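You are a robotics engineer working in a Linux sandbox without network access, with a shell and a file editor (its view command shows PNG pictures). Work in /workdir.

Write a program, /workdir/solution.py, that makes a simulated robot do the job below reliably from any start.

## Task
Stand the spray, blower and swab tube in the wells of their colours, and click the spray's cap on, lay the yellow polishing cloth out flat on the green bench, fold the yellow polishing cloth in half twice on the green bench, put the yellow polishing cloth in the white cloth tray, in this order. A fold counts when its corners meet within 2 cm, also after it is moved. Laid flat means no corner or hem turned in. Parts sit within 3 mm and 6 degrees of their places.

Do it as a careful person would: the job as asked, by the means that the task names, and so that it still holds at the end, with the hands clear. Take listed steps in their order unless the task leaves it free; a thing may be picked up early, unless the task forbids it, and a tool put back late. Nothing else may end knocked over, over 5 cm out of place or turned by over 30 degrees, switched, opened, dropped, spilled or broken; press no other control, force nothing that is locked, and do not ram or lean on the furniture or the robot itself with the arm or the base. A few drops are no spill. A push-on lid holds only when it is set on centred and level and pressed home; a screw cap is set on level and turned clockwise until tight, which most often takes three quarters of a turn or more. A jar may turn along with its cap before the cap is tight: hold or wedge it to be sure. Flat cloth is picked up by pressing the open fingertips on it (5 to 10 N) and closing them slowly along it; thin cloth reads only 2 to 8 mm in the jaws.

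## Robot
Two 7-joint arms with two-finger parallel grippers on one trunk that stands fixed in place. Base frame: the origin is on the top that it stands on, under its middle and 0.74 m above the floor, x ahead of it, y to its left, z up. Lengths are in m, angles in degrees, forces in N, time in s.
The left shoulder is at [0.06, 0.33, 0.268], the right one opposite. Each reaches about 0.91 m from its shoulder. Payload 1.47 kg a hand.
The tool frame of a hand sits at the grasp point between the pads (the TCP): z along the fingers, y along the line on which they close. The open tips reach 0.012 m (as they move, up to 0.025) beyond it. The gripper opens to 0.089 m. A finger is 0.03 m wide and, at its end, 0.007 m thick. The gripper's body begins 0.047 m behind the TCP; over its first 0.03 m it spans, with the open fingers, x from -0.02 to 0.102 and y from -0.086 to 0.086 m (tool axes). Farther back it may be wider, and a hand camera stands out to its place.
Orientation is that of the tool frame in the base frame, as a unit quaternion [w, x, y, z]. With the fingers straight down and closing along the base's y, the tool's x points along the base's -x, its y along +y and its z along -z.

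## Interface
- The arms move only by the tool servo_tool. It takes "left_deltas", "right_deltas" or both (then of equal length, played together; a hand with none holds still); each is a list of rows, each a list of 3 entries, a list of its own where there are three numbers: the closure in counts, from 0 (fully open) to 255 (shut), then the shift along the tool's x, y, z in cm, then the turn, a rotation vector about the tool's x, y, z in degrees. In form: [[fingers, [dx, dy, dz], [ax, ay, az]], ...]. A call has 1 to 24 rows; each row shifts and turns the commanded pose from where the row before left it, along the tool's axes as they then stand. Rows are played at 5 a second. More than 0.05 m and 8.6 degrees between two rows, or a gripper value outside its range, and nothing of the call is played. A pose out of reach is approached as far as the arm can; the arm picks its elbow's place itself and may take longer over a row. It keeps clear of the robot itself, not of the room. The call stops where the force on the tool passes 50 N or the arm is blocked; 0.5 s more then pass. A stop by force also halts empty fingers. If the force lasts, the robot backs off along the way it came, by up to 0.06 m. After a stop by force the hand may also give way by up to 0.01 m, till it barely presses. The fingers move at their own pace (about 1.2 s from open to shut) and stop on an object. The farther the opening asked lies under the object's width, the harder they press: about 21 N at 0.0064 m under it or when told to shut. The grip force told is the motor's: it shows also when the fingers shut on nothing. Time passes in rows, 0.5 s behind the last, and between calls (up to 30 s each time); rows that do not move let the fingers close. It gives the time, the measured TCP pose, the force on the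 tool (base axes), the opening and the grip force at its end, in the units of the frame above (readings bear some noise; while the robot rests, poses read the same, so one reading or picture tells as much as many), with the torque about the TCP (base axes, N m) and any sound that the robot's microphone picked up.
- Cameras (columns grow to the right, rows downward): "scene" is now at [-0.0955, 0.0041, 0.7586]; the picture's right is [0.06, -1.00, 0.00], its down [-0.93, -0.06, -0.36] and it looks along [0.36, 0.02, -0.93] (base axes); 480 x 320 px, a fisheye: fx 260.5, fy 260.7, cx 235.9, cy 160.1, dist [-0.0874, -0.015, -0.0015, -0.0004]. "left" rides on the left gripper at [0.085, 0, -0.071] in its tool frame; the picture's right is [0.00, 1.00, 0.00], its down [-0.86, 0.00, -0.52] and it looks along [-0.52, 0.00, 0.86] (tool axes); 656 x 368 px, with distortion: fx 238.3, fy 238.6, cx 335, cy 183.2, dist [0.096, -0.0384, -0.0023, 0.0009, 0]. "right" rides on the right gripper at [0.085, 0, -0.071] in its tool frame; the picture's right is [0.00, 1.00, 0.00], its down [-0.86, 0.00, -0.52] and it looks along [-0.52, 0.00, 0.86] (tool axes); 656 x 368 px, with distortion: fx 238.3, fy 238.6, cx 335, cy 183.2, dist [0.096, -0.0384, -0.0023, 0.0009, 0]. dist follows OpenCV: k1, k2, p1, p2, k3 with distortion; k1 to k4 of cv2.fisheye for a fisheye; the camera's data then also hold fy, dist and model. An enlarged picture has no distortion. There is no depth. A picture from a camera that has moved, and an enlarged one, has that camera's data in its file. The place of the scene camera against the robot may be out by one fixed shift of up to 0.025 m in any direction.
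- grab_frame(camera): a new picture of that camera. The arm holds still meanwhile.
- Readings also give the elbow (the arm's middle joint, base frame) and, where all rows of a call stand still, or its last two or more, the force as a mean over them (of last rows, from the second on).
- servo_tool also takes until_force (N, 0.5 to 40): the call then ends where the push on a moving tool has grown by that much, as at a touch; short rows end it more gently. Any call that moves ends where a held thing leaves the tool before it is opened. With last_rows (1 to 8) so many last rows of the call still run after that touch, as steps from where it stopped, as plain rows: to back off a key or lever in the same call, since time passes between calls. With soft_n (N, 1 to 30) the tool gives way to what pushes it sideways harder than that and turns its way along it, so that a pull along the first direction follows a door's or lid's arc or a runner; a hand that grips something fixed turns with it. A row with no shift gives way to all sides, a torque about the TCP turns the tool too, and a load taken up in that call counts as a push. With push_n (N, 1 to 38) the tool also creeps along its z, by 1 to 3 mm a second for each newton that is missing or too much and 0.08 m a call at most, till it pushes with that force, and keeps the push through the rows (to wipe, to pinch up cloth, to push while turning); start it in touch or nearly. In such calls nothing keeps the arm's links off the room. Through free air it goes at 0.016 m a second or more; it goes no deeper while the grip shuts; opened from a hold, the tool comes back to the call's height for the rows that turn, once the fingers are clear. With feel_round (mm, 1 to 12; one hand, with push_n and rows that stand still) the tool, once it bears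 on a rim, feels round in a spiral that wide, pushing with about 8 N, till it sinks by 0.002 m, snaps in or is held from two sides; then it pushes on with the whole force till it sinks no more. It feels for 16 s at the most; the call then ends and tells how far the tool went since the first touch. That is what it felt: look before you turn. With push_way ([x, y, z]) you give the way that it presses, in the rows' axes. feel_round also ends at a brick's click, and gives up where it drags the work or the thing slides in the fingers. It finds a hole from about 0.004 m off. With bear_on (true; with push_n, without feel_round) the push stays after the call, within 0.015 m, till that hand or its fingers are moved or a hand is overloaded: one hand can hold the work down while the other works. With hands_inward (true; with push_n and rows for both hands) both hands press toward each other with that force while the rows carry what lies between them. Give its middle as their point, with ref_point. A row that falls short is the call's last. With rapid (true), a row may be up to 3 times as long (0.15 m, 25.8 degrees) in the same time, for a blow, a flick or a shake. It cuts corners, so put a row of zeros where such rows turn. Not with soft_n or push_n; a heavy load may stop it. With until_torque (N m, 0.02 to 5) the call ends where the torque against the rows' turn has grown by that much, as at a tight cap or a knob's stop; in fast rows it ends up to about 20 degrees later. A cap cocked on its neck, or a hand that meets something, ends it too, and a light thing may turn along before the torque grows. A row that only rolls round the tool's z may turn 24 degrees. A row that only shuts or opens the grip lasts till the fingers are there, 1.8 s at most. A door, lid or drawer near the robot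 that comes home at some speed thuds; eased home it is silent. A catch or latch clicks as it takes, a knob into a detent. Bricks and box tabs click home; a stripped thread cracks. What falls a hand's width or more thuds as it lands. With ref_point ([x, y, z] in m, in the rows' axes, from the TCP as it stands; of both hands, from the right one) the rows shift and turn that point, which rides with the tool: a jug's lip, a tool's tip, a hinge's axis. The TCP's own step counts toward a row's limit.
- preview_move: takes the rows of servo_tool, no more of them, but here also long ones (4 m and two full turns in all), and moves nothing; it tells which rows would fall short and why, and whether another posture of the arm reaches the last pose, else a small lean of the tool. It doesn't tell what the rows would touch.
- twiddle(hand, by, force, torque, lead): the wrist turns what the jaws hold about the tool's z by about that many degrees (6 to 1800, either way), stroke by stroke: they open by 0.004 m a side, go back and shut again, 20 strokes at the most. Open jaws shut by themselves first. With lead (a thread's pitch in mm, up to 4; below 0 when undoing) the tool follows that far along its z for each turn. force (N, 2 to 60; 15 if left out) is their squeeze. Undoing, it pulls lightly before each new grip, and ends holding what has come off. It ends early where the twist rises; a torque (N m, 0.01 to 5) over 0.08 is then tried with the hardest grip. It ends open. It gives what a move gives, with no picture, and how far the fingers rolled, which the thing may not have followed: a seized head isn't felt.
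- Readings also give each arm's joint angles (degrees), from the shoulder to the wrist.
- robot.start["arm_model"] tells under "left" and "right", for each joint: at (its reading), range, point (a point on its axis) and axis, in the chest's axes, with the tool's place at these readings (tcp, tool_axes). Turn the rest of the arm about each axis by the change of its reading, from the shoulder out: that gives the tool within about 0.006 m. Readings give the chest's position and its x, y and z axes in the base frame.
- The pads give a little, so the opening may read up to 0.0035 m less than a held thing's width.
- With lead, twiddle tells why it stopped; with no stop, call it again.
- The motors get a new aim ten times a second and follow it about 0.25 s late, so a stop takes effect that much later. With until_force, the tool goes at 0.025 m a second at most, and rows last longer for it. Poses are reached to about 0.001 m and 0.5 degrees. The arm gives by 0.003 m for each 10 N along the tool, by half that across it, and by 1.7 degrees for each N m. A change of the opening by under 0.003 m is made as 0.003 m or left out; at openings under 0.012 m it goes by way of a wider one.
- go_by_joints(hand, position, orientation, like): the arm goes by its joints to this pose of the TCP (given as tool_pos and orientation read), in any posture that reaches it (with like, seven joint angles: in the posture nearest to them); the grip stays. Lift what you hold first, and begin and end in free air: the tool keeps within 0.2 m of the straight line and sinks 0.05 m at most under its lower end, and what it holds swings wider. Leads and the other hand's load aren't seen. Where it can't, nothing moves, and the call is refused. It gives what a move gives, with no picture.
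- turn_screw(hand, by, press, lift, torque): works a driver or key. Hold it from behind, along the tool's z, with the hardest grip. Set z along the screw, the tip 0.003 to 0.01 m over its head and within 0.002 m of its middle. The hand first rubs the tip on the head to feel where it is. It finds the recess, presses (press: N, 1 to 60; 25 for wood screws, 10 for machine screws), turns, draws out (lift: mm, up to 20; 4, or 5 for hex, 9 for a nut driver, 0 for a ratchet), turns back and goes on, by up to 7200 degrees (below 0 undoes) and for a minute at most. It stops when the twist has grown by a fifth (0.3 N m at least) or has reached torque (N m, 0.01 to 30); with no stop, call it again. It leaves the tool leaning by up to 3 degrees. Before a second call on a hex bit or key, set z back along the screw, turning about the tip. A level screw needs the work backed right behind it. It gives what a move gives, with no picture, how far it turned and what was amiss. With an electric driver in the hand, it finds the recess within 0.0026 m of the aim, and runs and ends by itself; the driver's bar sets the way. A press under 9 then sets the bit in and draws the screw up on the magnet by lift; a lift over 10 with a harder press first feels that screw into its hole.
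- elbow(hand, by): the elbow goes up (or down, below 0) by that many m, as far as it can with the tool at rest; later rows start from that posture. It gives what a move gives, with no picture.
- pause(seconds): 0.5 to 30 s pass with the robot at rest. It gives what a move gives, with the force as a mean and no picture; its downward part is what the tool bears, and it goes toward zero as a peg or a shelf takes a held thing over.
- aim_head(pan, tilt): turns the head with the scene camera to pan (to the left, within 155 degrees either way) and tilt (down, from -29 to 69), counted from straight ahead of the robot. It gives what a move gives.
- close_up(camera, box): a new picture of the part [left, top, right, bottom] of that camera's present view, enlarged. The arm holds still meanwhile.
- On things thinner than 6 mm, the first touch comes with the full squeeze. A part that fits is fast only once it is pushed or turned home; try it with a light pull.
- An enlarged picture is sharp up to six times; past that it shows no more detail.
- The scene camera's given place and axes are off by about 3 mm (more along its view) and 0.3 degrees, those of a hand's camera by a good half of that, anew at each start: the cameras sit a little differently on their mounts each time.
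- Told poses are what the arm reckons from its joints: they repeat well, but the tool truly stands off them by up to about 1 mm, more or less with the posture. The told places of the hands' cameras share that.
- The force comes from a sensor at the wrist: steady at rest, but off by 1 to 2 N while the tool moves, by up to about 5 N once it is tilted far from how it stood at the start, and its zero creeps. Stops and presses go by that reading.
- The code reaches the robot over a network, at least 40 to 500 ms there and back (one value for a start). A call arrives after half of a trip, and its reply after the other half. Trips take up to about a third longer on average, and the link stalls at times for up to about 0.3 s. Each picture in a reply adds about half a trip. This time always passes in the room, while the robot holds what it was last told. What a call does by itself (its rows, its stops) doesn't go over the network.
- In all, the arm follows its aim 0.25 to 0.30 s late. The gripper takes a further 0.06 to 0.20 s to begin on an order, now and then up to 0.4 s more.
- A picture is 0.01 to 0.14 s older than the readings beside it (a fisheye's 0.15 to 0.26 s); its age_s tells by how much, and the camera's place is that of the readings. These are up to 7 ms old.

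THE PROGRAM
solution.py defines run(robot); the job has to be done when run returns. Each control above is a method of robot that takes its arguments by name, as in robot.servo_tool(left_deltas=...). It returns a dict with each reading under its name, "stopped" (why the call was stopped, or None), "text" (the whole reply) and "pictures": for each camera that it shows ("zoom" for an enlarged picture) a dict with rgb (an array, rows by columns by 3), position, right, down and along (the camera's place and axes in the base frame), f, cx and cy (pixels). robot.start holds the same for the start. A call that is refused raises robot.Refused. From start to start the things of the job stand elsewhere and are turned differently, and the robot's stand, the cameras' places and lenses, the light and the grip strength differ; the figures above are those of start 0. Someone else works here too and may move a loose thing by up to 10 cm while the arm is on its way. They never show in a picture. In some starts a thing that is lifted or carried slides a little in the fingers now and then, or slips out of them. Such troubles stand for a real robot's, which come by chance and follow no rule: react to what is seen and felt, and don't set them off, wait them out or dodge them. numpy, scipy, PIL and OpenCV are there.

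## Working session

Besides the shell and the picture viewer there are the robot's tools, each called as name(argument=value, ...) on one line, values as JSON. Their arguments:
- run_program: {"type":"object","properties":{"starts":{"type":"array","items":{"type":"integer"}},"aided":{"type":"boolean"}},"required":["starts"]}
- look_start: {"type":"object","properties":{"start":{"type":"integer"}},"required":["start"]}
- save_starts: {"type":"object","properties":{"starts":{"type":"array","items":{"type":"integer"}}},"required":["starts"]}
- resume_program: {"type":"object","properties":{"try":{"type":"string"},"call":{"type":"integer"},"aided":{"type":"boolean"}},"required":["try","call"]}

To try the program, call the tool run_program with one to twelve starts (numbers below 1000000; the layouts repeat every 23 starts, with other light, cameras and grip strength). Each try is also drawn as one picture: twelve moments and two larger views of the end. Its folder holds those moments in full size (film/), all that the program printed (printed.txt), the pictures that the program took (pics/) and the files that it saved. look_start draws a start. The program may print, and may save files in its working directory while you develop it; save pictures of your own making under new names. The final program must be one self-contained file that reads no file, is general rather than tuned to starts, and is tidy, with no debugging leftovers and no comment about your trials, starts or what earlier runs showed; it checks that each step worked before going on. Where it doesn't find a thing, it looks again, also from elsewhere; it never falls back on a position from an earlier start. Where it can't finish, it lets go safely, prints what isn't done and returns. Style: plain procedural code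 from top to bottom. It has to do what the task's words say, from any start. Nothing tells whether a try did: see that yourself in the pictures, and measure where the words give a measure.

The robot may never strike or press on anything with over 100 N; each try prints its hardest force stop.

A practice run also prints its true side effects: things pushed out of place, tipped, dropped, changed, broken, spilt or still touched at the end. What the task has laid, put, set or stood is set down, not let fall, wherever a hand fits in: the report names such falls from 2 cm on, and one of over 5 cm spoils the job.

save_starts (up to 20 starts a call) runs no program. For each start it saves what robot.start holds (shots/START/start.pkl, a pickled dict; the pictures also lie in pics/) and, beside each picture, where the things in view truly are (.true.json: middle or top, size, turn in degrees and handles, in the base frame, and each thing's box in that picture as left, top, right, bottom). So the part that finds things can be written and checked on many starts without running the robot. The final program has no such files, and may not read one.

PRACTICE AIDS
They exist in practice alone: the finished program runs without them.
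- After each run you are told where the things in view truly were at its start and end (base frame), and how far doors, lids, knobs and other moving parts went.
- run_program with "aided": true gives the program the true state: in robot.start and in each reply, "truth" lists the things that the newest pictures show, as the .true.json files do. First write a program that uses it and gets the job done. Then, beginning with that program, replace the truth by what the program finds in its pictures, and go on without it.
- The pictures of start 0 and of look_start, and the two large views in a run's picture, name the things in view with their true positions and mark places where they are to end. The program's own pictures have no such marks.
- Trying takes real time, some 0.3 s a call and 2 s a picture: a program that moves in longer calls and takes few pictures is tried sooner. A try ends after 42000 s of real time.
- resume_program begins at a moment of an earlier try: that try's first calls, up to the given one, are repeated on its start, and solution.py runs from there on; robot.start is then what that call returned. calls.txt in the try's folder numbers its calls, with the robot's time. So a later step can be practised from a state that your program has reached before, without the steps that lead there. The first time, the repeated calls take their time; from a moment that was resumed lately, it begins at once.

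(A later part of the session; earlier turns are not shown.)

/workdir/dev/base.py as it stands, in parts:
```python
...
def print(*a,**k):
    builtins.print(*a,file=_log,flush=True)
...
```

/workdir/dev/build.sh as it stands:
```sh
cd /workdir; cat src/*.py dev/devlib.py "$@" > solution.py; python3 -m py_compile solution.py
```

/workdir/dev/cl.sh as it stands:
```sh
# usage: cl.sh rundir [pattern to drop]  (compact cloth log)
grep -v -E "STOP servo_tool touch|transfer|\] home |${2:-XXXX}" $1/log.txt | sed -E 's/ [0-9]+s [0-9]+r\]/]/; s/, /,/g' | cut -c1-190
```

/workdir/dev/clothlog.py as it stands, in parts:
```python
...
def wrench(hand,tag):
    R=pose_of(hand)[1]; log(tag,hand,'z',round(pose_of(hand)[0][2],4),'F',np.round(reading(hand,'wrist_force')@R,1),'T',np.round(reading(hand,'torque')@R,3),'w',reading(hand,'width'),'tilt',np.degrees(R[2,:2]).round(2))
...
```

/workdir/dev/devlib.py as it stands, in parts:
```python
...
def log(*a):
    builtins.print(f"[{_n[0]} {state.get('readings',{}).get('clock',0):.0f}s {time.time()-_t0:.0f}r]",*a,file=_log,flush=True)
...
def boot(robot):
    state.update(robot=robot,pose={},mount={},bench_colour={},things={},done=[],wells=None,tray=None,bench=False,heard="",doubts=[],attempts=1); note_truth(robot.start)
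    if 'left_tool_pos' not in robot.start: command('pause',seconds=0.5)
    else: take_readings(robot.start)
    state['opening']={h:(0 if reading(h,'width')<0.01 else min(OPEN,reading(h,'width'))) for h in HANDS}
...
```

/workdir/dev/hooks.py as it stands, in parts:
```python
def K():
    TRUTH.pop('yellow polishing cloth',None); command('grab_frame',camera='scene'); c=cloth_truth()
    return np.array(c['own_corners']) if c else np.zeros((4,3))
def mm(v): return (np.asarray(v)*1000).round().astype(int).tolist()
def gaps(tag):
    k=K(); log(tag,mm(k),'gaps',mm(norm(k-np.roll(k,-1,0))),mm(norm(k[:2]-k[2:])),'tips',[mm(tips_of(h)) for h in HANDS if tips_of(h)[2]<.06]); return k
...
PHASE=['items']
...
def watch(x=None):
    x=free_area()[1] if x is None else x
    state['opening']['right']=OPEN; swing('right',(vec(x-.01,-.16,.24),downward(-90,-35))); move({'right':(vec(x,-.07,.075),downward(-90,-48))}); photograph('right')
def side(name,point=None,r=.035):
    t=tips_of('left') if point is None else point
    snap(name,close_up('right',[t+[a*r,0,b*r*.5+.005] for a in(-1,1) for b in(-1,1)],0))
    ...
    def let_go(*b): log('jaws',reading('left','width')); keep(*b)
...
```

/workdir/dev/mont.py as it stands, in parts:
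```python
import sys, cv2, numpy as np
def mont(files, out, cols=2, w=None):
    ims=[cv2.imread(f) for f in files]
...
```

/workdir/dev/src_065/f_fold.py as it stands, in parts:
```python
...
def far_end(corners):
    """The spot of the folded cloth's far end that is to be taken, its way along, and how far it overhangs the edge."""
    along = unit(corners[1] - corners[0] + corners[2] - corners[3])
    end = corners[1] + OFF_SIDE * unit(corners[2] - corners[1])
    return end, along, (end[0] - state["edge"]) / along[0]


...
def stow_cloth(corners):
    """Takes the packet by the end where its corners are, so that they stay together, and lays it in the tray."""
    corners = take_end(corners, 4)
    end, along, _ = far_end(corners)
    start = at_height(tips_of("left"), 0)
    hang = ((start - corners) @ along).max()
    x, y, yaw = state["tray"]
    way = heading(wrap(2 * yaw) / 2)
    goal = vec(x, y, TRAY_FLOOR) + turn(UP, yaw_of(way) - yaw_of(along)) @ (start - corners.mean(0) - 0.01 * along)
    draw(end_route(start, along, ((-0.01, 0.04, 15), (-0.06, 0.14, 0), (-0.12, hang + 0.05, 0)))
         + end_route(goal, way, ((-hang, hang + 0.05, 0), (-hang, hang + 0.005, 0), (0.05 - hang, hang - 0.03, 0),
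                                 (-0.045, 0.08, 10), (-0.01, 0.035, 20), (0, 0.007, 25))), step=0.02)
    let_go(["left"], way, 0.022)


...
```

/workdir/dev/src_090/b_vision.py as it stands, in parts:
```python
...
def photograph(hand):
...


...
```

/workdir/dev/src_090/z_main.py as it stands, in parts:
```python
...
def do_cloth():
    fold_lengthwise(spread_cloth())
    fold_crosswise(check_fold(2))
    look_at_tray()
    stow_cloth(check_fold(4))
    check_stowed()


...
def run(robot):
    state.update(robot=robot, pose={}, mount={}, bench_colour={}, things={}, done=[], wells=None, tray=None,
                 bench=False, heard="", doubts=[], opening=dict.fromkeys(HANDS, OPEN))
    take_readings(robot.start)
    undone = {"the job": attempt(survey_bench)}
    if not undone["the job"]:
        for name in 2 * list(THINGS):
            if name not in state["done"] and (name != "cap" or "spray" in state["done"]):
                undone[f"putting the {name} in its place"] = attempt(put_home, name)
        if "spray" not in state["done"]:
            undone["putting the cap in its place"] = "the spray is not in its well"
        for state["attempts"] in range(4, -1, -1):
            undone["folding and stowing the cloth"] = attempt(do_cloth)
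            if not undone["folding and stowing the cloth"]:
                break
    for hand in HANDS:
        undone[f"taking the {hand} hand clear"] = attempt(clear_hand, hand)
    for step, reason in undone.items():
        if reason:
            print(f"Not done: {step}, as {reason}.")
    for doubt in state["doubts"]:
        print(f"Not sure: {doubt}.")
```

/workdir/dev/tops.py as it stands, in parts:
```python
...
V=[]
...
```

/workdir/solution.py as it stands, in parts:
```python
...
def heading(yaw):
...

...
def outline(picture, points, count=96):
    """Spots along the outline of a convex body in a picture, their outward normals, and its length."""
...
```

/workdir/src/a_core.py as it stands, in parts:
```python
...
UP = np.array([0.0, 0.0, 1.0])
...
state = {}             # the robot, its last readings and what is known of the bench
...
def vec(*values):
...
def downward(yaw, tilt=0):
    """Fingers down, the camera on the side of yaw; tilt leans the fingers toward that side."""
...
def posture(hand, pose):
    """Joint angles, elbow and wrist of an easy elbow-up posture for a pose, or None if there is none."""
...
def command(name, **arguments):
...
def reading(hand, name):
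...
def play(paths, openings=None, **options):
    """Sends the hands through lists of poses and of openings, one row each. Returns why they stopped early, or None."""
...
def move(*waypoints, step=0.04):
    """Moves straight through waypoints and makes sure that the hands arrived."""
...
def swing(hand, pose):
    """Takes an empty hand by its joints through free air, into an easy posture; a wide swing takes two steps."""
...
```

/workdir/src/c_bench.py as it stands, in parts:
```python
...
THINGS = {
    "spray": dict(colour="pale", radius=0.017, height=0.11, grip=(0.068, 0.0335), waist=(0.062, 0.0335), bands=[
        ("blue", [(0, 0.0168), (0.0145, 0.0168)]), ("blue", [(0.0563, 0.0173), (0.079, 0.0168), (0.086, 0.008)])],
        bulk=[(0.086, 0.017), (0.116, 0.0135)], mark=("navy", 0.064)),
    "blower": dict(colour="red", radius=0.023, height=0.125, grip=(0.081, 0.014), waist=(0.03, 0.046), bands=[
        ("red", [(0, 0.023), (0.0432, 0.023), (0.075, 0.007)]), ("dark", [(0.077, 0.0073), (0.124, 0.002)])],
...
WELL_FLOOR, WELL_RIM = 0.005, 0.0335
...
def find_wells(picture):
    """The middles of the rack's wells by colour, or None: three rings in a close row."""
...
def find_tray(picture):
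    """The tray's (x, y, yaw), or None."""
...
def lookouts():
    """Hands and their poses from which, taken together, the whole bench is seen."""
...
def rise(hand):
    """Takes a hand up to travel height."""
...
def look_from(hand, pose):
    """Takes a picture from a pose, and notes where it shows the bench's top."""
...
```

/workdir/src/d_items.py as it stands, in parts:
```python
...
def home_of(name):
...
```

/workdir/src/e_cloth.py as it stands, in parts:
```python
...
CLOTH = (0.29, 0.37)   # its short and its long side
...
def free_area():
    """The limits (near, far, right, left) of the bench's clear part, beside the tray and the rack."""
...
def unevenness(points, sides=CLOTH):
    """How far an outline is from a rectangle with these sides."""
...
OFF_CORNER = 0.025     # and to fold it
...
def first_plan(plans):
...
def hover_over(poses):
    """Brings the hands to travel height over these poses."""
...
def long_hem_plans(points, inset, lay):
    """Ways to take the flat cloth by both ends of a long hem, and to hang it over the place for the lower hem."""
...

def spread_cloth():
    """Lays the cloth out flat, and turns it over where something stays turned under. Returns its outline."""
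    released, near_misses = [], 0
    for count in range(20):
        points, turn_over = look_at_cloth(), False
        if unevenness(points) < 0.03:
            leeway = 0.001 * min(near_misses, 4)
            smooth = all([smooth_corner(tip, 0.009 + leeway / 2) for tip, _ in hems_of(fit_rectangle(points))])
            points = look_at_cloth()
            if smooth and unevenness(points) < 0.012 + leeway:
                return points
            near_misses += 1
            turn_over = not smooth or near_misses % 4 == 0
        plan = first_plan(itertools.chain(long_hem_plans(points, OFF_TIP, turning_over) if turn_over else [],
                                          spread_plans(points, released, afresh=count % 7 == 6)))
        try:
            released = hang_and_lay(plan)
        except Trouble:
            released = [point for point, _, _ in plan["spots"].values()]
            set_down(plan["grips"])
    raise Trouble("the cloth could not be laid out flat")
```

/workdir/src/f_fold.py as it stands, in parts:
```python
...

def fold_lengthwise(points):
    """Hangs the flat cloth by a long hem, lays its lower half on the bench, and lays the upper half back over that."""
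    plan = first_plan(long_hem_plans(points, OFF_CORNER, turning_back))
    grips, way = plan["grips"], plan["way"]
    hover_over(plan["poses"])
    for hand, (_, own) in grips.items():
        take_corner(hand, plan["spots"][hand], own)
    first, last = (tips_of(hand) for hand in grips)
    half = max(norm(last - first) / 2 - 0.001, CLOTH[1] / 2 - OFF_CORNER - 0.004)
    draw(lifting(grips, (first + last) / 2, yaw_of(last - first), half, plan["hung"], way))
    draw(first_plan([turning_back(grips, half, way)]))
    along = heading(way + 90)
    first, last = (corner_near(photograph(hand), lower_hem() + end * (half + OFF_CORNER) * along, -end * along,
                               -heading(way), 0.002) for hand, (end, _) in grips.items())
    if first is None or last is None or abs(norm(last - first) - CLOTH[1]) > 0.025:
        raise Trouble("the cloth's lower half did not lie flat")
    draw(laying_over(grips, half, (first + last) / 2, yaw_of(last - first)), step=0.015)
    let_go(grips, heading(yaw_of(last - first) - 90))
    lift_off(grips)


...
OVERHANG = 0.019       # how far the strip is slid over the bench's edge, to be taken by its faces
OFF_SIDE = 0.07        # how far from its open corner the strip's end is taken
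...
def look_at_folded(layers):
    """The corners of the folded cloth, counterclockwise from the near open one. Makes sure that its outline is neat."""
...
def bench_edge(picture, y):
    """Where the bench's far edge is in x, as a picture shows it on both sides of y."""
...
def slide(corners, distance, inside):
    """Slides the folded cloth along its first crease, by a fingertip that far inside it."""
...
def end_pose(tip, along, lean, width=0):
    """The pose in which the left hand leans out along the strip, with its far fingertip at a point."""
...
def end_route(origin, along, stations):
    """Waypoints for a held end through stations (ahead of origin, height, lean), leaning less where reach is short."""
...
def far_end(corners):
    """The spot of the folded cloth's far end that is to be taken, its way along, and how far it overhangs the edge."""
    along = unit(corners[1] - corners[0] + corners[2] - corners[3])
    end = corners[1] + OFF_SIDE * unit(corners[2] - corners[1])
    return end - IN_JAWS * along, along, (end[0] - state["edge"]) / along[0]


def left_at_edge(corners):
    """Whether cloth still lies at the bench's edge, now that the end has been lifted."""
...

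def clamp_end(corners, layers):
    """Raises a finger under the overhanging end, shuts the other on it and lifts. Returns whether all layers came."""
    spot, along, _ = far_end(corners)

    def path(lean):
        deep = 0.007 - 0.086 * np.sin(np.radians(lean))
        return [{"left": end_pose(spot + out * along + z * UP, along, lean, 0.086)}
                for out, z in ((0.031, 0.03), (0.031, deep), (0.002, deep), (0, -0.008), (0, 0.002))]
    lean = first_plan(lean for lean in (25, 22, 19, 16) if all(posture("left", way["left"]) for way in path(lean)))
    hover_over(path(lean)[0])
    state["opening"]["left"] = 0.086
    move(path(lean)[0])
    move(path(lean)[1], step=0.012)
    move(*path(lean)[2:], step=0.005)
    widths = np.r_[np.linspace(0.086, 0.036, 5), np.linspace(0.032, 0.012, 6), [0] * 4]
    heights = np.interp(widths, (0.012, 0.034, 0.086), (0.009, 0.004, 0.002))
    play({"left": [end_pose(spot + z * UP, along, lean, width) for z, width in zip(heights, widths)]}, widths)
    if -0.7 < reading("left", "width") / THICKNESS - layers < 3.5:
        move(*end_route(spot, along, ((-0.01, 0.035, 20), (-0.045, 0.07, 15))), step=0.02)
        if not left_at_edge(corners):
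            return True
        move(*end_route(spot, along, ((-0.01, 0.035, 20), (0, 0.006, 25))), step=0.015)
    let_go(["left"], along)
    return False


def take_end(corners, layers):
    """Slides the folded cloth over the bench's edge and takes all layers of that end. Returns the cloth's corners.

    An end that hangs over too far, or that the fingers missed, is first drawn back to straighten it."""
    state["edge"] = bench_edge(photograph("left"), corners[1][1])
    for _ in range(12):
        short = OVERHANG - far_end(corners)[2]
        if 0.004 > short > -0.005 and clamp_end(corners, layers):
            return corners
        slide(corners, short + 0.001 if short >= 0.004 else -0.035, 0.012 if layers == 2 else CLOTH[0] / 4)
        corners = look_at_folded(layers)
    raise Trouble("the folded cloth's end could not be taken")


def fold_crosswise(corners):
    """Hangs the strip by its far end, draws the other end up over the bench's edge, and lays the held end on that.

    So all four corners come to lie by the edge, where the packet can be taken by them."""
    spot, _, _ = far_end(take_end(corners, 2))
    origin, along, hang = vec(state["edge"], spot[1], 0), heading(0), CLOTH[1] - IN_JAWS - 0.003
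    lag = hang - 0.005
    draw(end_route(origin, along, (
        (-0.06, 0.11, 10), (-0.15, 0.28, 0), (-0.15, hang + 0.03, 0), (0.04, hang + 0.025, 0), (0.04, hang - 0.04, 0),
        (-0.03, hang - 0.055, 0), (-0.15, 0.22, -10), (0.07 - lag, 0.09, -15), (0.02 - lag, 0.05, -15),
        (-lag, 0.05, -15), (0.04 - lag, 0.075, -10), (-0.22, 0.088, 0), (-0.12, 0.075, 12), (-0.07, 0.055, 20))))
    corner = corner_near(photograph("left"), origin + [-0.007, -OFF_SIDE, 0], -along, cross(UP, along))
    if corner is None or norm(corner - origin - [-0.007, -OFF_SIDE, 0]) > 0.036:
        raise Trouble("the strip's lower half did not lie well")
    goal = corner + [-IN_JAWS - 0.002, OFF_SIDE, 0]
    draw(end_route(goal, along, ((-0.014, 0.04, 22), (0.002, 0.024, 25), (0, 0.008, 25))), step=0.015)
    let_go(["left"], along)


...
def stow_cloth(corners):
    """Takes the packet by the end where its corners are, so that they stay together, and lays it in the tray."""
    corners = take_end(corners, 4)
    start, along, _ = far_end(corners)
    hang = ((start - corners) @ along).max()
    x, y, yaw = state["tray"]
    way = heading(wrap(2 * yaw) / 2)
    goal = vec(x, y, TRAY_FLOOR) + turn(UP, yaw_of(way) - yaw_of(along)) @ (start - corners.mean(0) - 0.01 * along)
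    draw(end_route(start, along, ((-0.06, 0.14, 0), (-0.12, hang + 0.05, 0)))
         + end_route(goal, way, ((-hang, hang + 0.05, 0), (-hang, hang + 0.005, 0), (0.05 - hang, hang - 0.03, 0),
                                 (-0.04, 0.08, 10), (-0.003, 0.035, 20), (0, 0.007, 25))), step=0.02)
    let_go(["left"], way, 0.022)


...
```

```bash
cd /workdir && cat >> dev/hooks.py <<'P'
def resurvey(robot):
    """rebuilds the state in a resumed clean run whose things are all racked"""
    boot(robot); state['done']=list(THINGS)
    for l in lookouts()[:2]:
        p=look_from(*l); state['wells']=state['wells'] or find_wells(p)
        if state['tray'] is None: state['tray']=find_tray(p)
    t=state['tray']; state['wells']={k:vec(t[0]-0.189,t[1]+d,WELL_FLOOR) for k,d in (('green',.095),('red',.034),('blue',-.029))}
    for n in THINGS: state['things'][n]=home_of(n)
    look_from("left", (vec(0.48, 0.16, 0.42), downward(0, 5))); log('free',np.round(free_area(),3),state['mount']['left']['shift'])
WATCH=[False]; _sa=send_alone
def send_alone(h,p):
    if WATCH[0] and h=='left': rise(h); swing(h,p)
    else: _sa(h,p)
P
cat > dev/e45.py <<'P'
def try_clamp(corners,tag):
    spot, along, oh = far_end(corners)
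    def path(lean):
        deep = 0.007 - 0.086 * np.sin(np.radians(lean))
        return [{"left": end_pose(spot + out * along + z * UP, along, lean, 0.086)}
                for out, z in ((0.031, 0.03), (0.031, deep), (0.002, deep), (0, -0.008), (0, 0.002))]
    lean = first_plan(lean for lean in (25, 22, 19, 16) if all(posture("left", way["left"]) for way in path(lean)))
    hover_over(path(lean)[0]); state["opening"]["left"] = 0.086
    move(path(lean)[0]); move(path(lean)[1], step=0.012); side(tag+'a',spot); k=K()
    move(*path(lean)[2:], step=0.005); side(tag+'b',spot); wrench('left',tag)
    widths = np.r_[np.linspace(0.086, 0.036, 5), np.linspace(0.032, 0.012, 6), [0] * 4]
    heights = np.interp(widths, (0.012, 0.034, 0.086), (0.009, 0.004, 0.002))
    play({"left": [end_pose(spot + z * UP, along, lean, width) for z, width in zip(heights, widths)]}, widths)
    w=reading('left','width'); f=reading('left','finger_force'); wrench('left',tag); side(tag+'c',spot); command('pause',seconds=1)
    log(tag,'lean',lean,'oh',mm(oh),'edge',state['edge'],'spot',mm(spot),'w',w,f,reading('left','width'),reading('left','finger_force'),mm(k))
    move(*end_route(spot, along, ((-0.01, 0.035, 20),)), step=0.02); side(tag+'d',spot+.015*UP)
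    move(*end_route(spot, along, ((-0.045, 0.07, 15),)), step=0.02); left_at_edge(corners); gaps('up'); log('w',reading('left','width'))
    move(*end_route(spot, along, ((-0.01, 0.035, 20), (0, 0.006, 25))), step=0.015)
    let_go(['left'],along)
def run(robot):
    resurvey(robot); PHASE[0]='stow'
    watch(); WATCH[0]=True
    corners=look_at_folded(4); state["edge"]=bench_edge(photograph("left"), corners[1][1])
    for i in range(3):
        for _ in range(2):
            short=OVERHANG-far_end(corners)[2]
            if abs(short)>.004: slide(corners,short+.001,CLOTH[0]/4); corners=look_at_folded(4)
        try_clamp(corners,f'c{i}')
        slide(corners,-.035,CLOTH[0]/4); corners=look_at_folded(4)
P
sh dev/build.sh dev/clothlog.py dev/hooks.py dev/e45.py
```

```text
(no output)
```

resume_program(try="091_start106", call=331, aided=true)

```text
start 106: the program crashed; ended at 798 s after 126 calls; force stops 0; side effects: none; picture: runs/092_start106/film.png
truly, at the start (base frame, m): cleaner spray middle [0.127, -0.211, 0.055], turned -165.0 degrees; dust blower middle [0.343, -0.366, 0.063], turned 5.0 degrees; spray cap middle [0.407, -0.37, 0.015], turned -148.0 degrees; yellow polishing cloth middle [0.314, 0.152, 0.018], its own corners [[0.354, 0.1, 0.001], [0.425, 0.128, 0.012], [0.229, 0.239, 0.001], [0.23, 0.05, 0.001]], 25% lying open; green bench top [0.21, 0.0, 0.0], turned 90.0 degrees; white cloth tray top [0.43, -0.22, 0.004], turned 90.0 degrees; white cloth tray middle [0.43, -0.22, 0.013], turned 90.0 degrees
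truly, at the end (base frame, m): cleaner spray middle [0.241, -0.25, 0.06], turned -165.0 degrees; dust blower middle [0.24, -0.186, 0.068], turned 4.0 degrees; swab tube middle [0.241, -0.125, 0.05], turned -69.0 degrees; spray cap middle [0.241, -0.25, 0.106], turned -178.0 degrees; yellow polishing cloth middle [0.505, 0.13, 0.004], its own corners [[0.575, 0.057, 0.001], [0.574, 0.061, 0.003], [0.614, 0.061, 0.003], [0.598, 0.051, 0.006]], 29% lying open; green bench top [0.21, 0.0, 0.0], turned 90.0 degrees; white cloth tray top [0.43, -0.22, 0.004], turned 90.0 degrees; white cloth tray middle [0.43, -0.22, 0.013], turned 90.0 degrees
Traceback (most recent call last):
  File "solution.py", line 2123, in run
    slide(corners,-.035,CLOTH[0]/4); corners=look_at_folded(4)
                                             ~~~~~~~~~~~~~~^^^
  File "solution.py", line 1673, in look_at_folded
    check_outline(points, layers)
    ~~~~~~~~~~~~~^^^^^^^^^^^^^^^^
  File "solution.py", line 1667, in check_outline
    insist(unevenness(points, (CLOTH[0] / 2 + 0.002, 2.05 * CLOTH[1] / layers)) < 0.018)
    ~~~~~~^^^^^^^^^^^^^^^^^^^^^^^^^^^^^^^^^^^^^^^^^^^^^^^^^^^^^^^^^^^^^^^^^^^^^^^^^^^^^^
  File "solution.py", line 1661, in insist
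    raise Trouble(doubt)
<run_path>.Trouble: the cloth's corners may not meet
```

```bash
cd /workdir; sh dev/cl.sh runs/092_start106 ELBOW; python3 dev/mont.py out/m.png 4 400 runs/092_start106/c[012][abcd].png
```

```text
[12] free [ 0.13  0.61 -0.09  0.44] [0.0003 0.0003 0.0009]
[18] shape [193,150,192,149] 7 open 0.26 [[435,60],[628,52],[634,202],[442,208]] miss [0,6,7,1] off [179,4,145,228]
[26] c0 left z 0.0321 F [ 0.8 -0.3  0.8] T [-0.065 -0.129 -0.026] w 0.0861 tilt [-0.12 24.13]
[27] c0 left z 0.0313 F [ 0.7  1.1 -1.2] T [-0.133 -0.085 -0.018] w 0.0032 tilt [ 0.06 24.29]
[29] c0 lean 25 oh 19 edge 0.6115 spot [620,122,0] w 0.0032 27.7 0.0032 28.1 [[616,55,1],[614,59,3],[626,56,4],[619,52,11]]
[33] left_at_edge True
[34] up [[624,55,-7],[625,59,5],[596,62,74],[586,55,76]] gaps [13,75,12,91] [86,81] tips [[610,-52,59]]
[34] w 0.0027
[44] slid -35 [[612,57,1],[610,61,3],[623,58,3],[615,53,9]] gaps [5,13,11,9] [11,11] tips [[474,134,42],[610,-52,59]]
[48] shape [193,152,190,149] 8 open 0.27 [[434,56],[627,52],[624,204],[434,205]] miss [1,8,4,2] off [177,7,143,228]
[54] slid 6 [[617,57,1],[616,61,2],[629,58,3],[621,52,9]] gaps [4,13,12,10] [12,12] tips [[585,132,43],[610,-52,59]]
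[58] shape [193,152,190,149] 8 open 0.27 [[440,57],[633,52],[630,204],[440,205]] miss [1,8,4,2] off [177,7,144,227]
[65] c1 left z 0.0316 F [ 0.7 -0.3  0.6] T [-0.052 -0.102 -0.014] w 0.0861 tilt [-0.13 24.13]
[66] c1 left z 0.0313 F [ 1.  -0.7  0.1] T [-0.113 -0.155 -0.018] w 0.0027 tilt [ 0.21 24.36]
[68] c1 lean 25 oh 20 edge 0.6115 spot [620,122,0] w 0.0027 27.7 0.0027 28.4 [[617,57,1],[616,61,2],[629,58,3],[621,52,9]]
[72] left_at_edge True
[73] up [[628,56,-9],[631,60,-1],[590,60,83],[588,54,77]] gaps [9,93,9,95] [100,89] tips [[610,-52,59]]
[73] w 0.0027
[83] slid -35 [[598,56,1],[597,60,3],[625,61,-6],[613,51,10]] gaps [5,29,22,18] [28,20] tips [[475,133,42],[610,-52,59]]
[87] shape [201,153,195,148] 12 open 0.29 [[424,59],[625,49],[625,202],[430,207]] miss [1,12,6,3] off [173,12,141,222]
[93] slid 6 [[603,56,1],[602,60,3],[628,61,-10],[619,51,9]] gaps [5,29,23,19] [28,20] tips [[583,131,43],[610,-52,59]]
[97] shape [197,152,194,148] 8 open 0.28 [[429,59],[627,51],[629,202],[435,207]] miss [1,8,5,3] off [173,8,141,223]
[104] c2 left z 0.0321 F [ 0.6 -0.6  0.5] T [-0.104 -0.096 -0.022] w 0.0861 tilt [ 0.04 24.13]
[105] c2 left z 0.0313 F [0.2 0.1 0.7] T [-0.031 -0.04  -0.007] w 0.0027 tilt [-0.21 24.37]
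[107] c2 lean 25 oh 16 edge 0.6115 spot [617,121,0] w 0.0027 27.6 0.0027 28.2 [[603,56,1],[602,60,3],[628,61,-10],[619,51,9]]
[111] left_at_edge True
[112] up [[607,56,1],[607,60,5],[590,63,85],[584,55,72]] gaps [6,82,16,75] [86,71] tips [[610,-52,59]]
[112] w 0.0027
[122] slid -35 [[575,57,1],[574,61,3],[614,61,3],[598,51,6]] gaps [5,40,19,24] [39,26] tips [[468,134,42],[610,-52,59]]
[126] shape [211,151,207,149] 12 open 0.29 [[405,60],[616,51],[615,202],[408,209]] miss [1,12,6,2] off [169,10,141,222]
```

View /workdir/out/m.png

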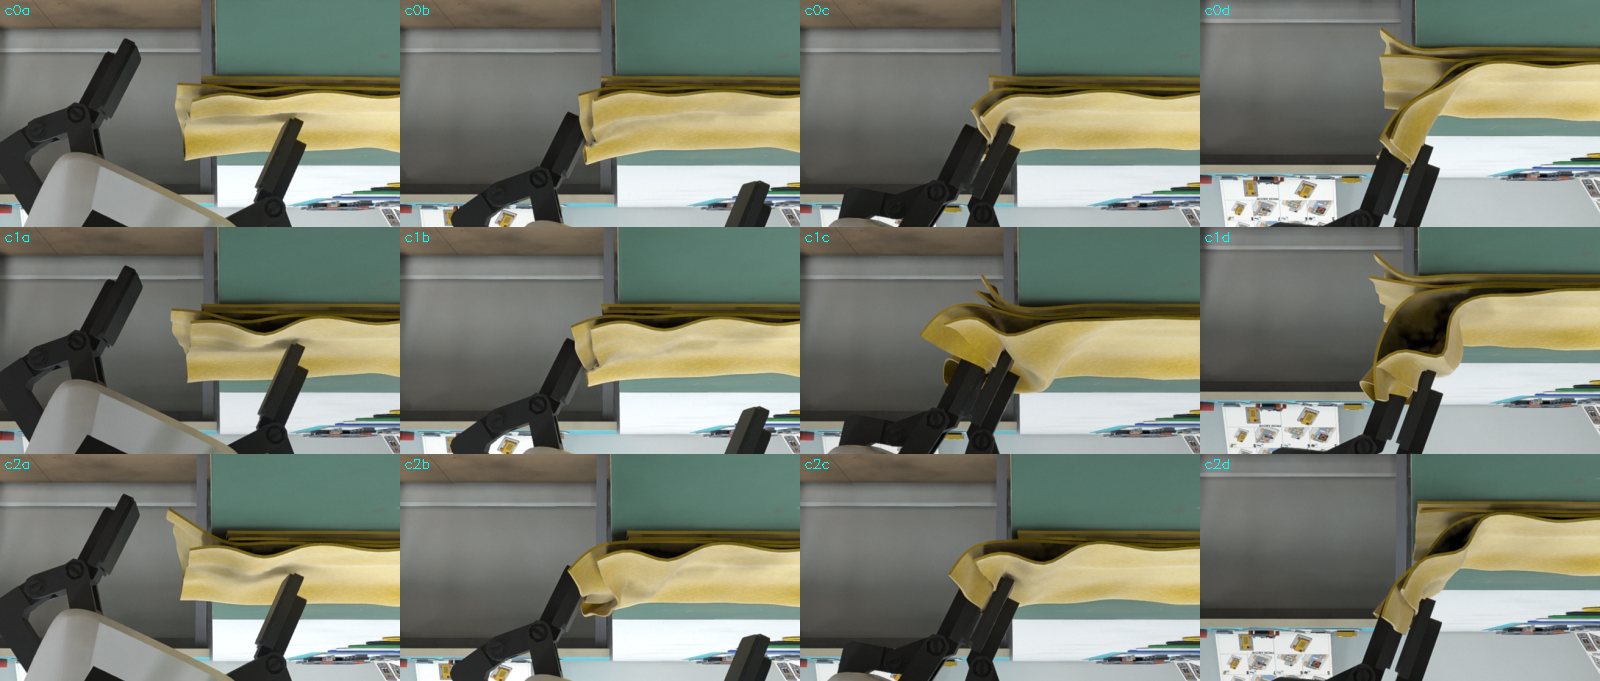

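```bash
cd /workdir && python3 - <<'P'
import glob,re,numpy as np
for f in sorted(glob.glob('runs/08[0-9]_start*/log.txt')):
    L=open(f).read().split('\n'); ph=''
    for i,l in enumerate(L):
        if '] FOLD2' in l:
            k=np.array(eval(re.search(r'FOLD2 (\[\[.*?\]\])',l)[1])); o=np.argsort(k[:,2]); k=k[o]
            nxt=[]
            for m in L[i+1:]:
                if '== spread' in m: break
                if 'clamp ' in m or 'jaws' in m or 'left_at_edge True' in m: nxt.append(m.split('] ')[1].replace('clamp ',''))
                if '] clamped' in m: pass
            print(f[5:17],(k[:,0]-k[0,0]).tolist(),(k[:,1]-k[0,1]).tolist(),k[:,2].tolist(),nxt[:8])
P
```

```text
080_start10/ [0, -15, 3, 2] [0, 15, 0, 3] [3, 3, 5, 8] ['False 0.0391', 'False 0.0391', 'left_at_edge True', 'False 0.0391']
080_start10/ [0, -7, -2, -13] [0, -6, 10, 8] [1, 1, 2, 19] ['False 0.0391', 'True 0.0043']
080_start11/ [0, 5, -2, 1] [0, 2, 0, 1] [1, 3, 3, 6] ['True 0.0045']
080_start12/ [0, 0, 4, 2] [0, 4, 3, 4] [1, 3, 4, 6] ['True 0.0046']
080_start13/ [0, -2, 5, 2] [0, 1, 0, -3] [1, 5, 6, 11] ['False 0.0392', 'True 0.0044']
080_start14/ [0, 0, 5, 7] [0, 4, -2, 2] [1, 3, 10, 10] ['True 0.0045']
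080_start15/ [0, 1, 4, 1] [0, 0, -1, -4] [1, 2, 7, 10] ['True 0.0041']
080_start6/l [0, 2, 5, 2] [0, 3, -1, 1] [1, 3, 5, 7] ['True 0.0041']
080_start9/l [0, 0, -3, -1] [0, 5, -1, -1] [1, 6, 13, 15] ['True 0.0044']
082_start16/ [0, -2, 2, -2] [0, 0, 1, 1] [0, 2, 3, 9] ['True 0.0041']
082_start17/ [0, 2, 8, 7] [0, 0, 4, 4] [1, 3, 4, 9] ['True 0.0044']
082_start19/ [0, 1, 7, 3] [0, 7, 0, 0] [1, 3, 6, 8] ['True 0.0044']
082_start20/ [0, 0, 3, 1] [0, 3, 0, -1] [1, 3, 4, 6] ['False 0.0394', 'False 0.0386', 'True 0.0039']
082_start21/ [0, 3, 9, 7] [0, 2, 2, 4] [1, 5, 8, 12] ['True 0.004']
082_start22/ [0, 1, 7, 4] [0, 2, 0, 0] [1, 3, 5, 7] ['False 0.0387', 'True 0.0045']
082_start25/ [0, -1, 12, 5] [0, 2, 1, 0] [1, 3, 5, 14] ['False 0.0394', 'False 0.0394', 'False 0.0394']
082_start25/ [0, -2, 2, -3] [0, 0, -1, 4] [1, 7, 9, 21] ['True 0.0043']
082_start27/ [0, 0, 6, 6] [0, 8, 0, 5] [1, 3, 4, 11] ['True 0.0043']
082_start30/ [0, -1, 6, 4] [0, 4, 0, 0] [1, 3, 4, 6] ['True 0.0041']
082_start32/ [0, 9, 6, 11] [0, 0, 5, 1] [1, 3, 3, 6] ['False 0.0389', 'False 0.0391', 'False 0.0391']
082_start32/ [0, 2, 2, 2] [0, 1, -2, 0] [1, 3, 4, 13] ['True 0.0043']
082_start33/ [0, -1, 2, -2] [0, 1, -2, -3] [1, 3, 4, 10] ['False 0.0389', 'True 0.0044']
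082_start41/ [0, -5, 9, -14] [0, 1, 39, 52] [1, 1, 2, 6] []
082_start41/ [0, 1, 5, 6] [0, 0, 3, -2] [1, 3, 12, 12] ['left_at_edge True', 'False 0.0384']
082_start41/ [0, 0, 3, -13] [0, 4, 2, 19] [1, 3, 8, 17] ['True 0.0042']
088_start25/ [0, 1, 5, 4] [0, 0, 0, 2] [1, 2, 4, 9] ['True 0.0043']
088_start41/ [0, 2, 7, 4] [0, 6, 2, 1] [1, 2, 3, 13] ['True 0.0042']
088_start46/ [0, 2, 5, 4] [0, 2, 0, 0] [1, 2, 2, 8] ['True 0.004']
088_start67/ [0, -3, 3, 4] [0, -5, -5, 2] [2, 2, 3, 14] ['left_at_edge True', 'jaws 0.0035', 'False 0.0391', 'True 0.0041']
```

```bash
cd /workdir && python3 - <<'P'
def sub(f,a,b):
    s=open(f).read(); assert s.count(a)==1,(f,a,s.count(a)); open(f,'w').write(s.replace(a,b))
sub('dev/e45.py','''    for i in range(3):
''','''    global OVERHANG,IN_JAWS
    for i,IN_JAWS in enumerate((.017,.023,.017,.021)):
        OVERHANG=IN_JAWS+.008
''')
sub('dev/e45.py','watch(); WATCH','state["attempts"]=0; watch(); WATCH')
P
sh dev/build.sh dev/clothlog.py dev/hooks.py dev/e45.py
```

```text
(no output)
```

resume_program(try="091_start106", call=331, aided=true)

```text
start 106: the program ran to its end; ended at 925 s after 205 calls; force stops 0; side effects: none; picture: runs/093_start106/film.png
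truly, at the start (base frame, m): cleaner spray middle [0.127, -0.211, 0.055], turned -165.0 degrees; dust blower middle [0.343, -0.366, 0.063], turned 5.0 degrees; spray cap middle [0.407, -0.37, 0.015], turned -148.0 degrees; yellow polishing cloth middle [0.314, 0.152, 0.018], its own corners [[0.354, 0.1, 0.001], [0.425, 0.128, 0.012], [0.229, 0.239, 0.001], [0.23, 0.05, 0.001]], 25% lying open; green bench top [0.21, 0.0, 0.0], turned 90.0 degrees; white cloth tray top [0.43, -0.22, 0.004], turned 90.0 degrees; white cloth tray middle [0.43, -0.22, 0.013], turned 90.0 degrees
truly, at the end (base frame, m): cleaner spray middle [0.241, -0.25, 0.06], turned -165.0 degrees; dust blower middle [0.24, -0.186, 0.068], turned 4.0 degrees; swab tube middle [0.241, -0.125, 0.05], turned -69.0 degrees; spray cap middle [0.241, -0.25, 0.106], turned -178.0 degrees; yellow polishing cloth middle [0.548, 0.136, 0.004], its own corners [[0.59, 0.065, 0.001], [0.596, 0.067, 0.001], [0.623, 0.066, -0.022], [0.627, 0.067, -0.02]], 25% lying open; green bench top [0.21, 0.0, 0.0], turned 90.0 degrees; white cloth tray top [0.43, -0.22, 0.004], turned 90.0 degrees; white cloth tray middle [0.43, -0.22, 0.013], turned 90.0 degrees
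```

```bash
cd /workdir; sh dev/cl.sh runs/093_start106 'ELBOW|shape|left z'; python3 dev/mont.py out/m.png 4 380 runs/093_start106/c[0123][abcd].png
```

```text
[12] free [ 0.13   0.61  -0.089  0.44 ] [0.0003 0.0006 0.0008]
[25] slid 7 [[621,54,-1],[620,58,1],[631,55,0],[626,51,9]] gaps [5,11,11,12] [10,12] tips [[592,130,43],[611,-52,58]]
[39] c0 lean 25 oh 23 edge 0.6115 spot [618,122,0] w 0.0041 27.4 0.0041 27.9 [[621,54,-1],[620,58,1],[631,55,0],[626,51,9]]
[43] left_at_edge False
[44] up [[589,58,71],[583,62,74],[584,58,87],[576,53,89]] gaps [8,14,10,23] [17,19] tips [[611,-52,58]]
[44] w 0.0041
[54] slid -35 [[600,57,1],[599,61,3],[612,56,2],[609,53,10]] gaps [5,14,9,13] [12,15] tips [[480,136,42],[611,-52,58]]
[64] slid 27 [[623,56,-8],[623,59,-6],[634,55,-13],[635,52,-3]] gaps [4,14,10,14] [12,14] tips [[592,130,42],[611,-52,58]]
[74] slid 6 [[626,55,-11],[627,59,-9],[637,55,-17],[639,52,-8]] gaps [5,13,10,14] [13,14] tips [[597,131,42],[611,-52,58]]
[88] c1 lean 25 oh 27 edge 0.6115 spot [615,124,0] w 0.0084 22.5 0.0084 22.5 [[626,55,-11],[627,59,-9],[636,55,-17],[639,52,-8]]
[92] left_at_edge False
[93] up [[588,69,53],[590,73,60],[595,68,56],[602,77,76]] gaps [8,8,23,28] [8,20] tips [[611,-52,58]]
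[93] w 0.0073
[103] slid -35 [[612,58,1],[612,60,2],[625,56,-4],[626,54,4]] gaps [2,15,8,15] [14,15] tips [[493,141,42],[611,-52,58]]
[113] slid 11 [[620,57,-6],[620,60,-4],[631,56,-15],[634,54,-8]] gaps [4,16,8,14] [14,16] tips [[594,132,43],[611,-52,58]]
[123] slid 9 [[621,56,-14],[622,59,-13],[629,55,-25],[634,54,-21]] gaps [3,14,6,15] [14,15] tips [[590,133,42],[611,-52,58]]
[137] c2 lean 25 oh 17 edge 0.6115 spot [612,126,0] w 0.0084 27.8 0.0084 27.7 [[621,56,-15],[622,59,-13],[628,55,-26],[633,54,-21]]
[141] left_at_edge False
[142] up [[589,73,55],[589,75,62],[595,71,57],[596,75,65]] gaps [7,9,9,12] [7,8] tips [[611,-52,58]]
[142] w 0.0081
[152] slid -35 [[614,59,0],[613,60,2],[628,56,-5],[629,55,1]] gaps [2,17,6,16] [15,17] tips [[497,140,42],[611,-52,58]]
[162] slid 11 [[620,57,-7],[620,59,-5],[631,55,-17],[635,54,-12]] gaps [3,17,6,16] [15,17] tips [[597,132,43],[611,-52,58]]
[172] slid 14 [[620,55,-19],[622,57,-18],[624,52,-33],[631,52,-30]] gaps [3,16,8,16] [15,16] tips [[593,133,42],[611,-52,58]]
[186] c3 lean 25 oh 14 edge 0.6115 spot [605,126,0] w 0.0076 19.8 0.0076 20.3 [[620,55,-19],[622,57,-17],[625,52,-33],[631,52,-30]]
[190] left_at_edge False
[191] up [[565,68,52],[568,70,57],[585,70,67],[591,85,53]] gaps [6,20,21,31] [25,28] tips [[611,-52,58]]
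[191] w 0.0067
[201] slid -35 [[590,65,1],[596,67,1],[623,66,-22],[627,67,-20]] gaps [6,35,5,43] [40,37] tips [[502,142,42],[611,-52,58]]
```

View /workdir/out/m.png

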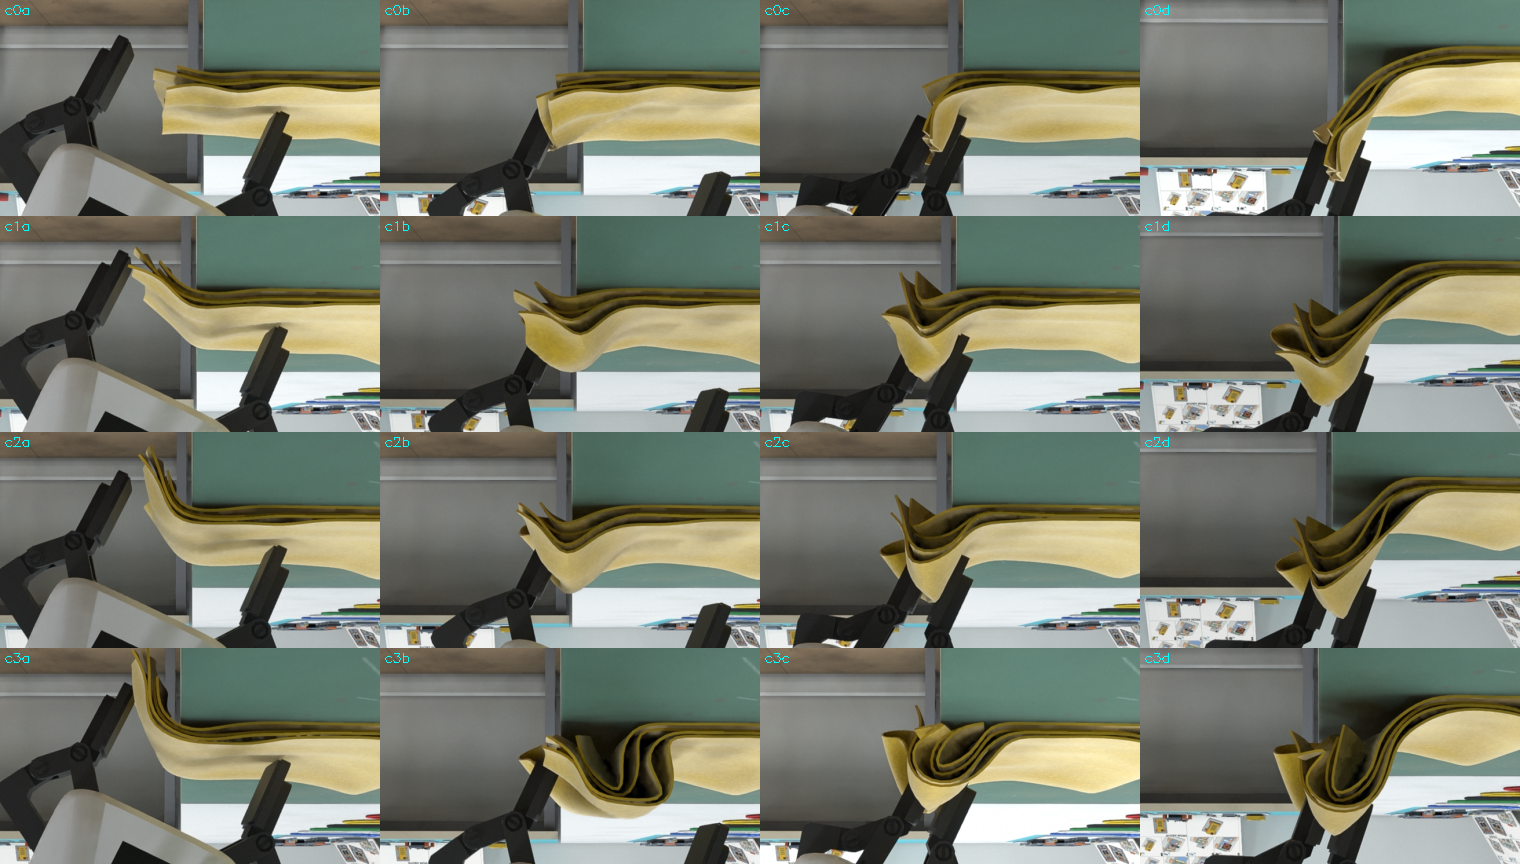

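```bash
cd /workdir && python3 - <<'P'
def sub(f,a,b):
    s=open(f).read(); assert s.count(a)==1,(f,a,s.count(a)); open(f,'w').write(s.replace(a,b))
F='src/f_fold.py'
sub(F,'''    """The spot of the folded cloth's far end that is to be taken, its way along, and how far it overhangs the edge."""''',
'''    """Where the folded cloth's far end is to be taken, the cloth's way along, and how far it overhangs the edge."""''')
sub(F,'return end - IN_JAWS * along, along, (end[0]','return end, along, (end[0]')
sub(F,'''def clamp_end(corners, layers):''','''def clamp_end(corners, layers, bite):''')
sub(F,'''    spot, along, _ = far_end(corners)

''','''    end, along, _ = far_end(corners)
    spot = end - bite * along

''')
sub(F,'''    """Slides the folded cloth over the bench's edge and takes all layers of that end. Returns the cloth's corners.

    An end that hangs over too far, or that the fingers missed, is first drawn back to straighten it."""
    state["edge"] = bench_edge(photograph("left"), corners[1][1])
    for _ in range(12):
        short = OVERHANG - far_end(corners)[2]
        if 0.004 > short > -0.005 and clamp_end(corners, layers):
            return corners
''','''    """Slides the folded cloth over the bench's edge and takes all layers of that end.

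    An end that hangs over too far, or that the fingers missed, is first drawn back to straighten it. After a miss
    it is taken deeper, since some layers may end short. Returns the cloth's corners and how deep it is held."""
    state["edge"], misses = bench_edge(photograph("left"), corners[1][1]), 0
    for _ in range(14):
        overhang, deeper = far_end(corners)[2], misses % 3 > 0
        short = OVERHANG + 0.003 * deeper - overhang
        if 0.004 > short > -0.005:
            bite = min(IN_JAWS + 0.006 * deeper, overhang - 0.004)
            if clamp_end(corners, layers, bite):
                return corners, bite
            misses += 1
''')
sub(F,'''    spot, _, _ = far_end(take_end(corners, 2))
    origin, along, hang = vec(state["edge"], spot[1], 0), heading(0), CLOTH[1] - IN_JAWS - 0.003
''','''    corners, bite = take_end(corners, 2)
    origin, along, hang = vec(state["edge"], far_end(corners)[0][1], 0), heading(0), CLOTH[1] - bite - 0.003
''')
sub(F,'goal = corner + [-IN_JAWS - 0.002, OFF_SIDE, 0]','goal = corner + [-bite - 0.006, OFF_SIDE, 0]')
sub(F,'''    corners = take_end(corners, 4)
    start, along, _ = far_end(corners)
''','''    corners, bite = take_end(corners, 4)
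    end, along, _ = far_end(corners)
    start = end - bite * along
''')
sub('src/e_cloth.py','''def spread_cloth():
    """Lays the cloth out flat, and turns it over where something stays turned under. Returns its outline."""''','''def spread_cloth(next_plans):
    """Lays the cloth out flat, and turns it over where something stays turned under.

    Returns the first of next_plans(outline), the ways to take it up from there."""''')
sub('src/e_cloth.py','''            if smooth and unevenness(points) < 0.012 + leeway:
                return points
''','''            if smooth and unevenness(points) < 0.012 + leeway and any(next_plans(points)):
                return first_plan(next_plans(points))
''')
sub(F,'''def fold_lengthwise(points):
    """Hangs the flat cloth by a long hem, lays its lower half on the bench, and lays the upper half back over that."""
    plan = first_plan(long_hem_plans(points, OFF_CORNER, turning_back))
''','''def fold_plans(points):
    return long_hem_plans(points, OFF_CORNER, turning_back)


def fold_lengthwise(plan):
    """Hangs the flat cloth by a long hem, lays its lower half on the bench, and lays the upper half back over that."""
''')
sub('src/z_main.py','fold_lengthwise(spread_cloth())','fold_lengthwise(spread_cloth(fold_plans))')
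sub('src/z_main.py','range(4, -1, -1)','range(5, -1, -1)')
P
cat src/*.py > solution.py; python3 -m py_compile solution.py; awk 'length>120' solution.py
for s in 100 103 104 105 107; do python3 dev/tops.py runs/091_start$s out/t$s.png; done; python3 - <<'P'
import cv2,numpy as np
cv2.imwrite('/workdir/out/m.png',np.vstack([cv2.imread(f'/workdir/out/t{s}.png') for s in (100,103,104,105,107)]))
P
```

```text
21
14
14
14
21
```

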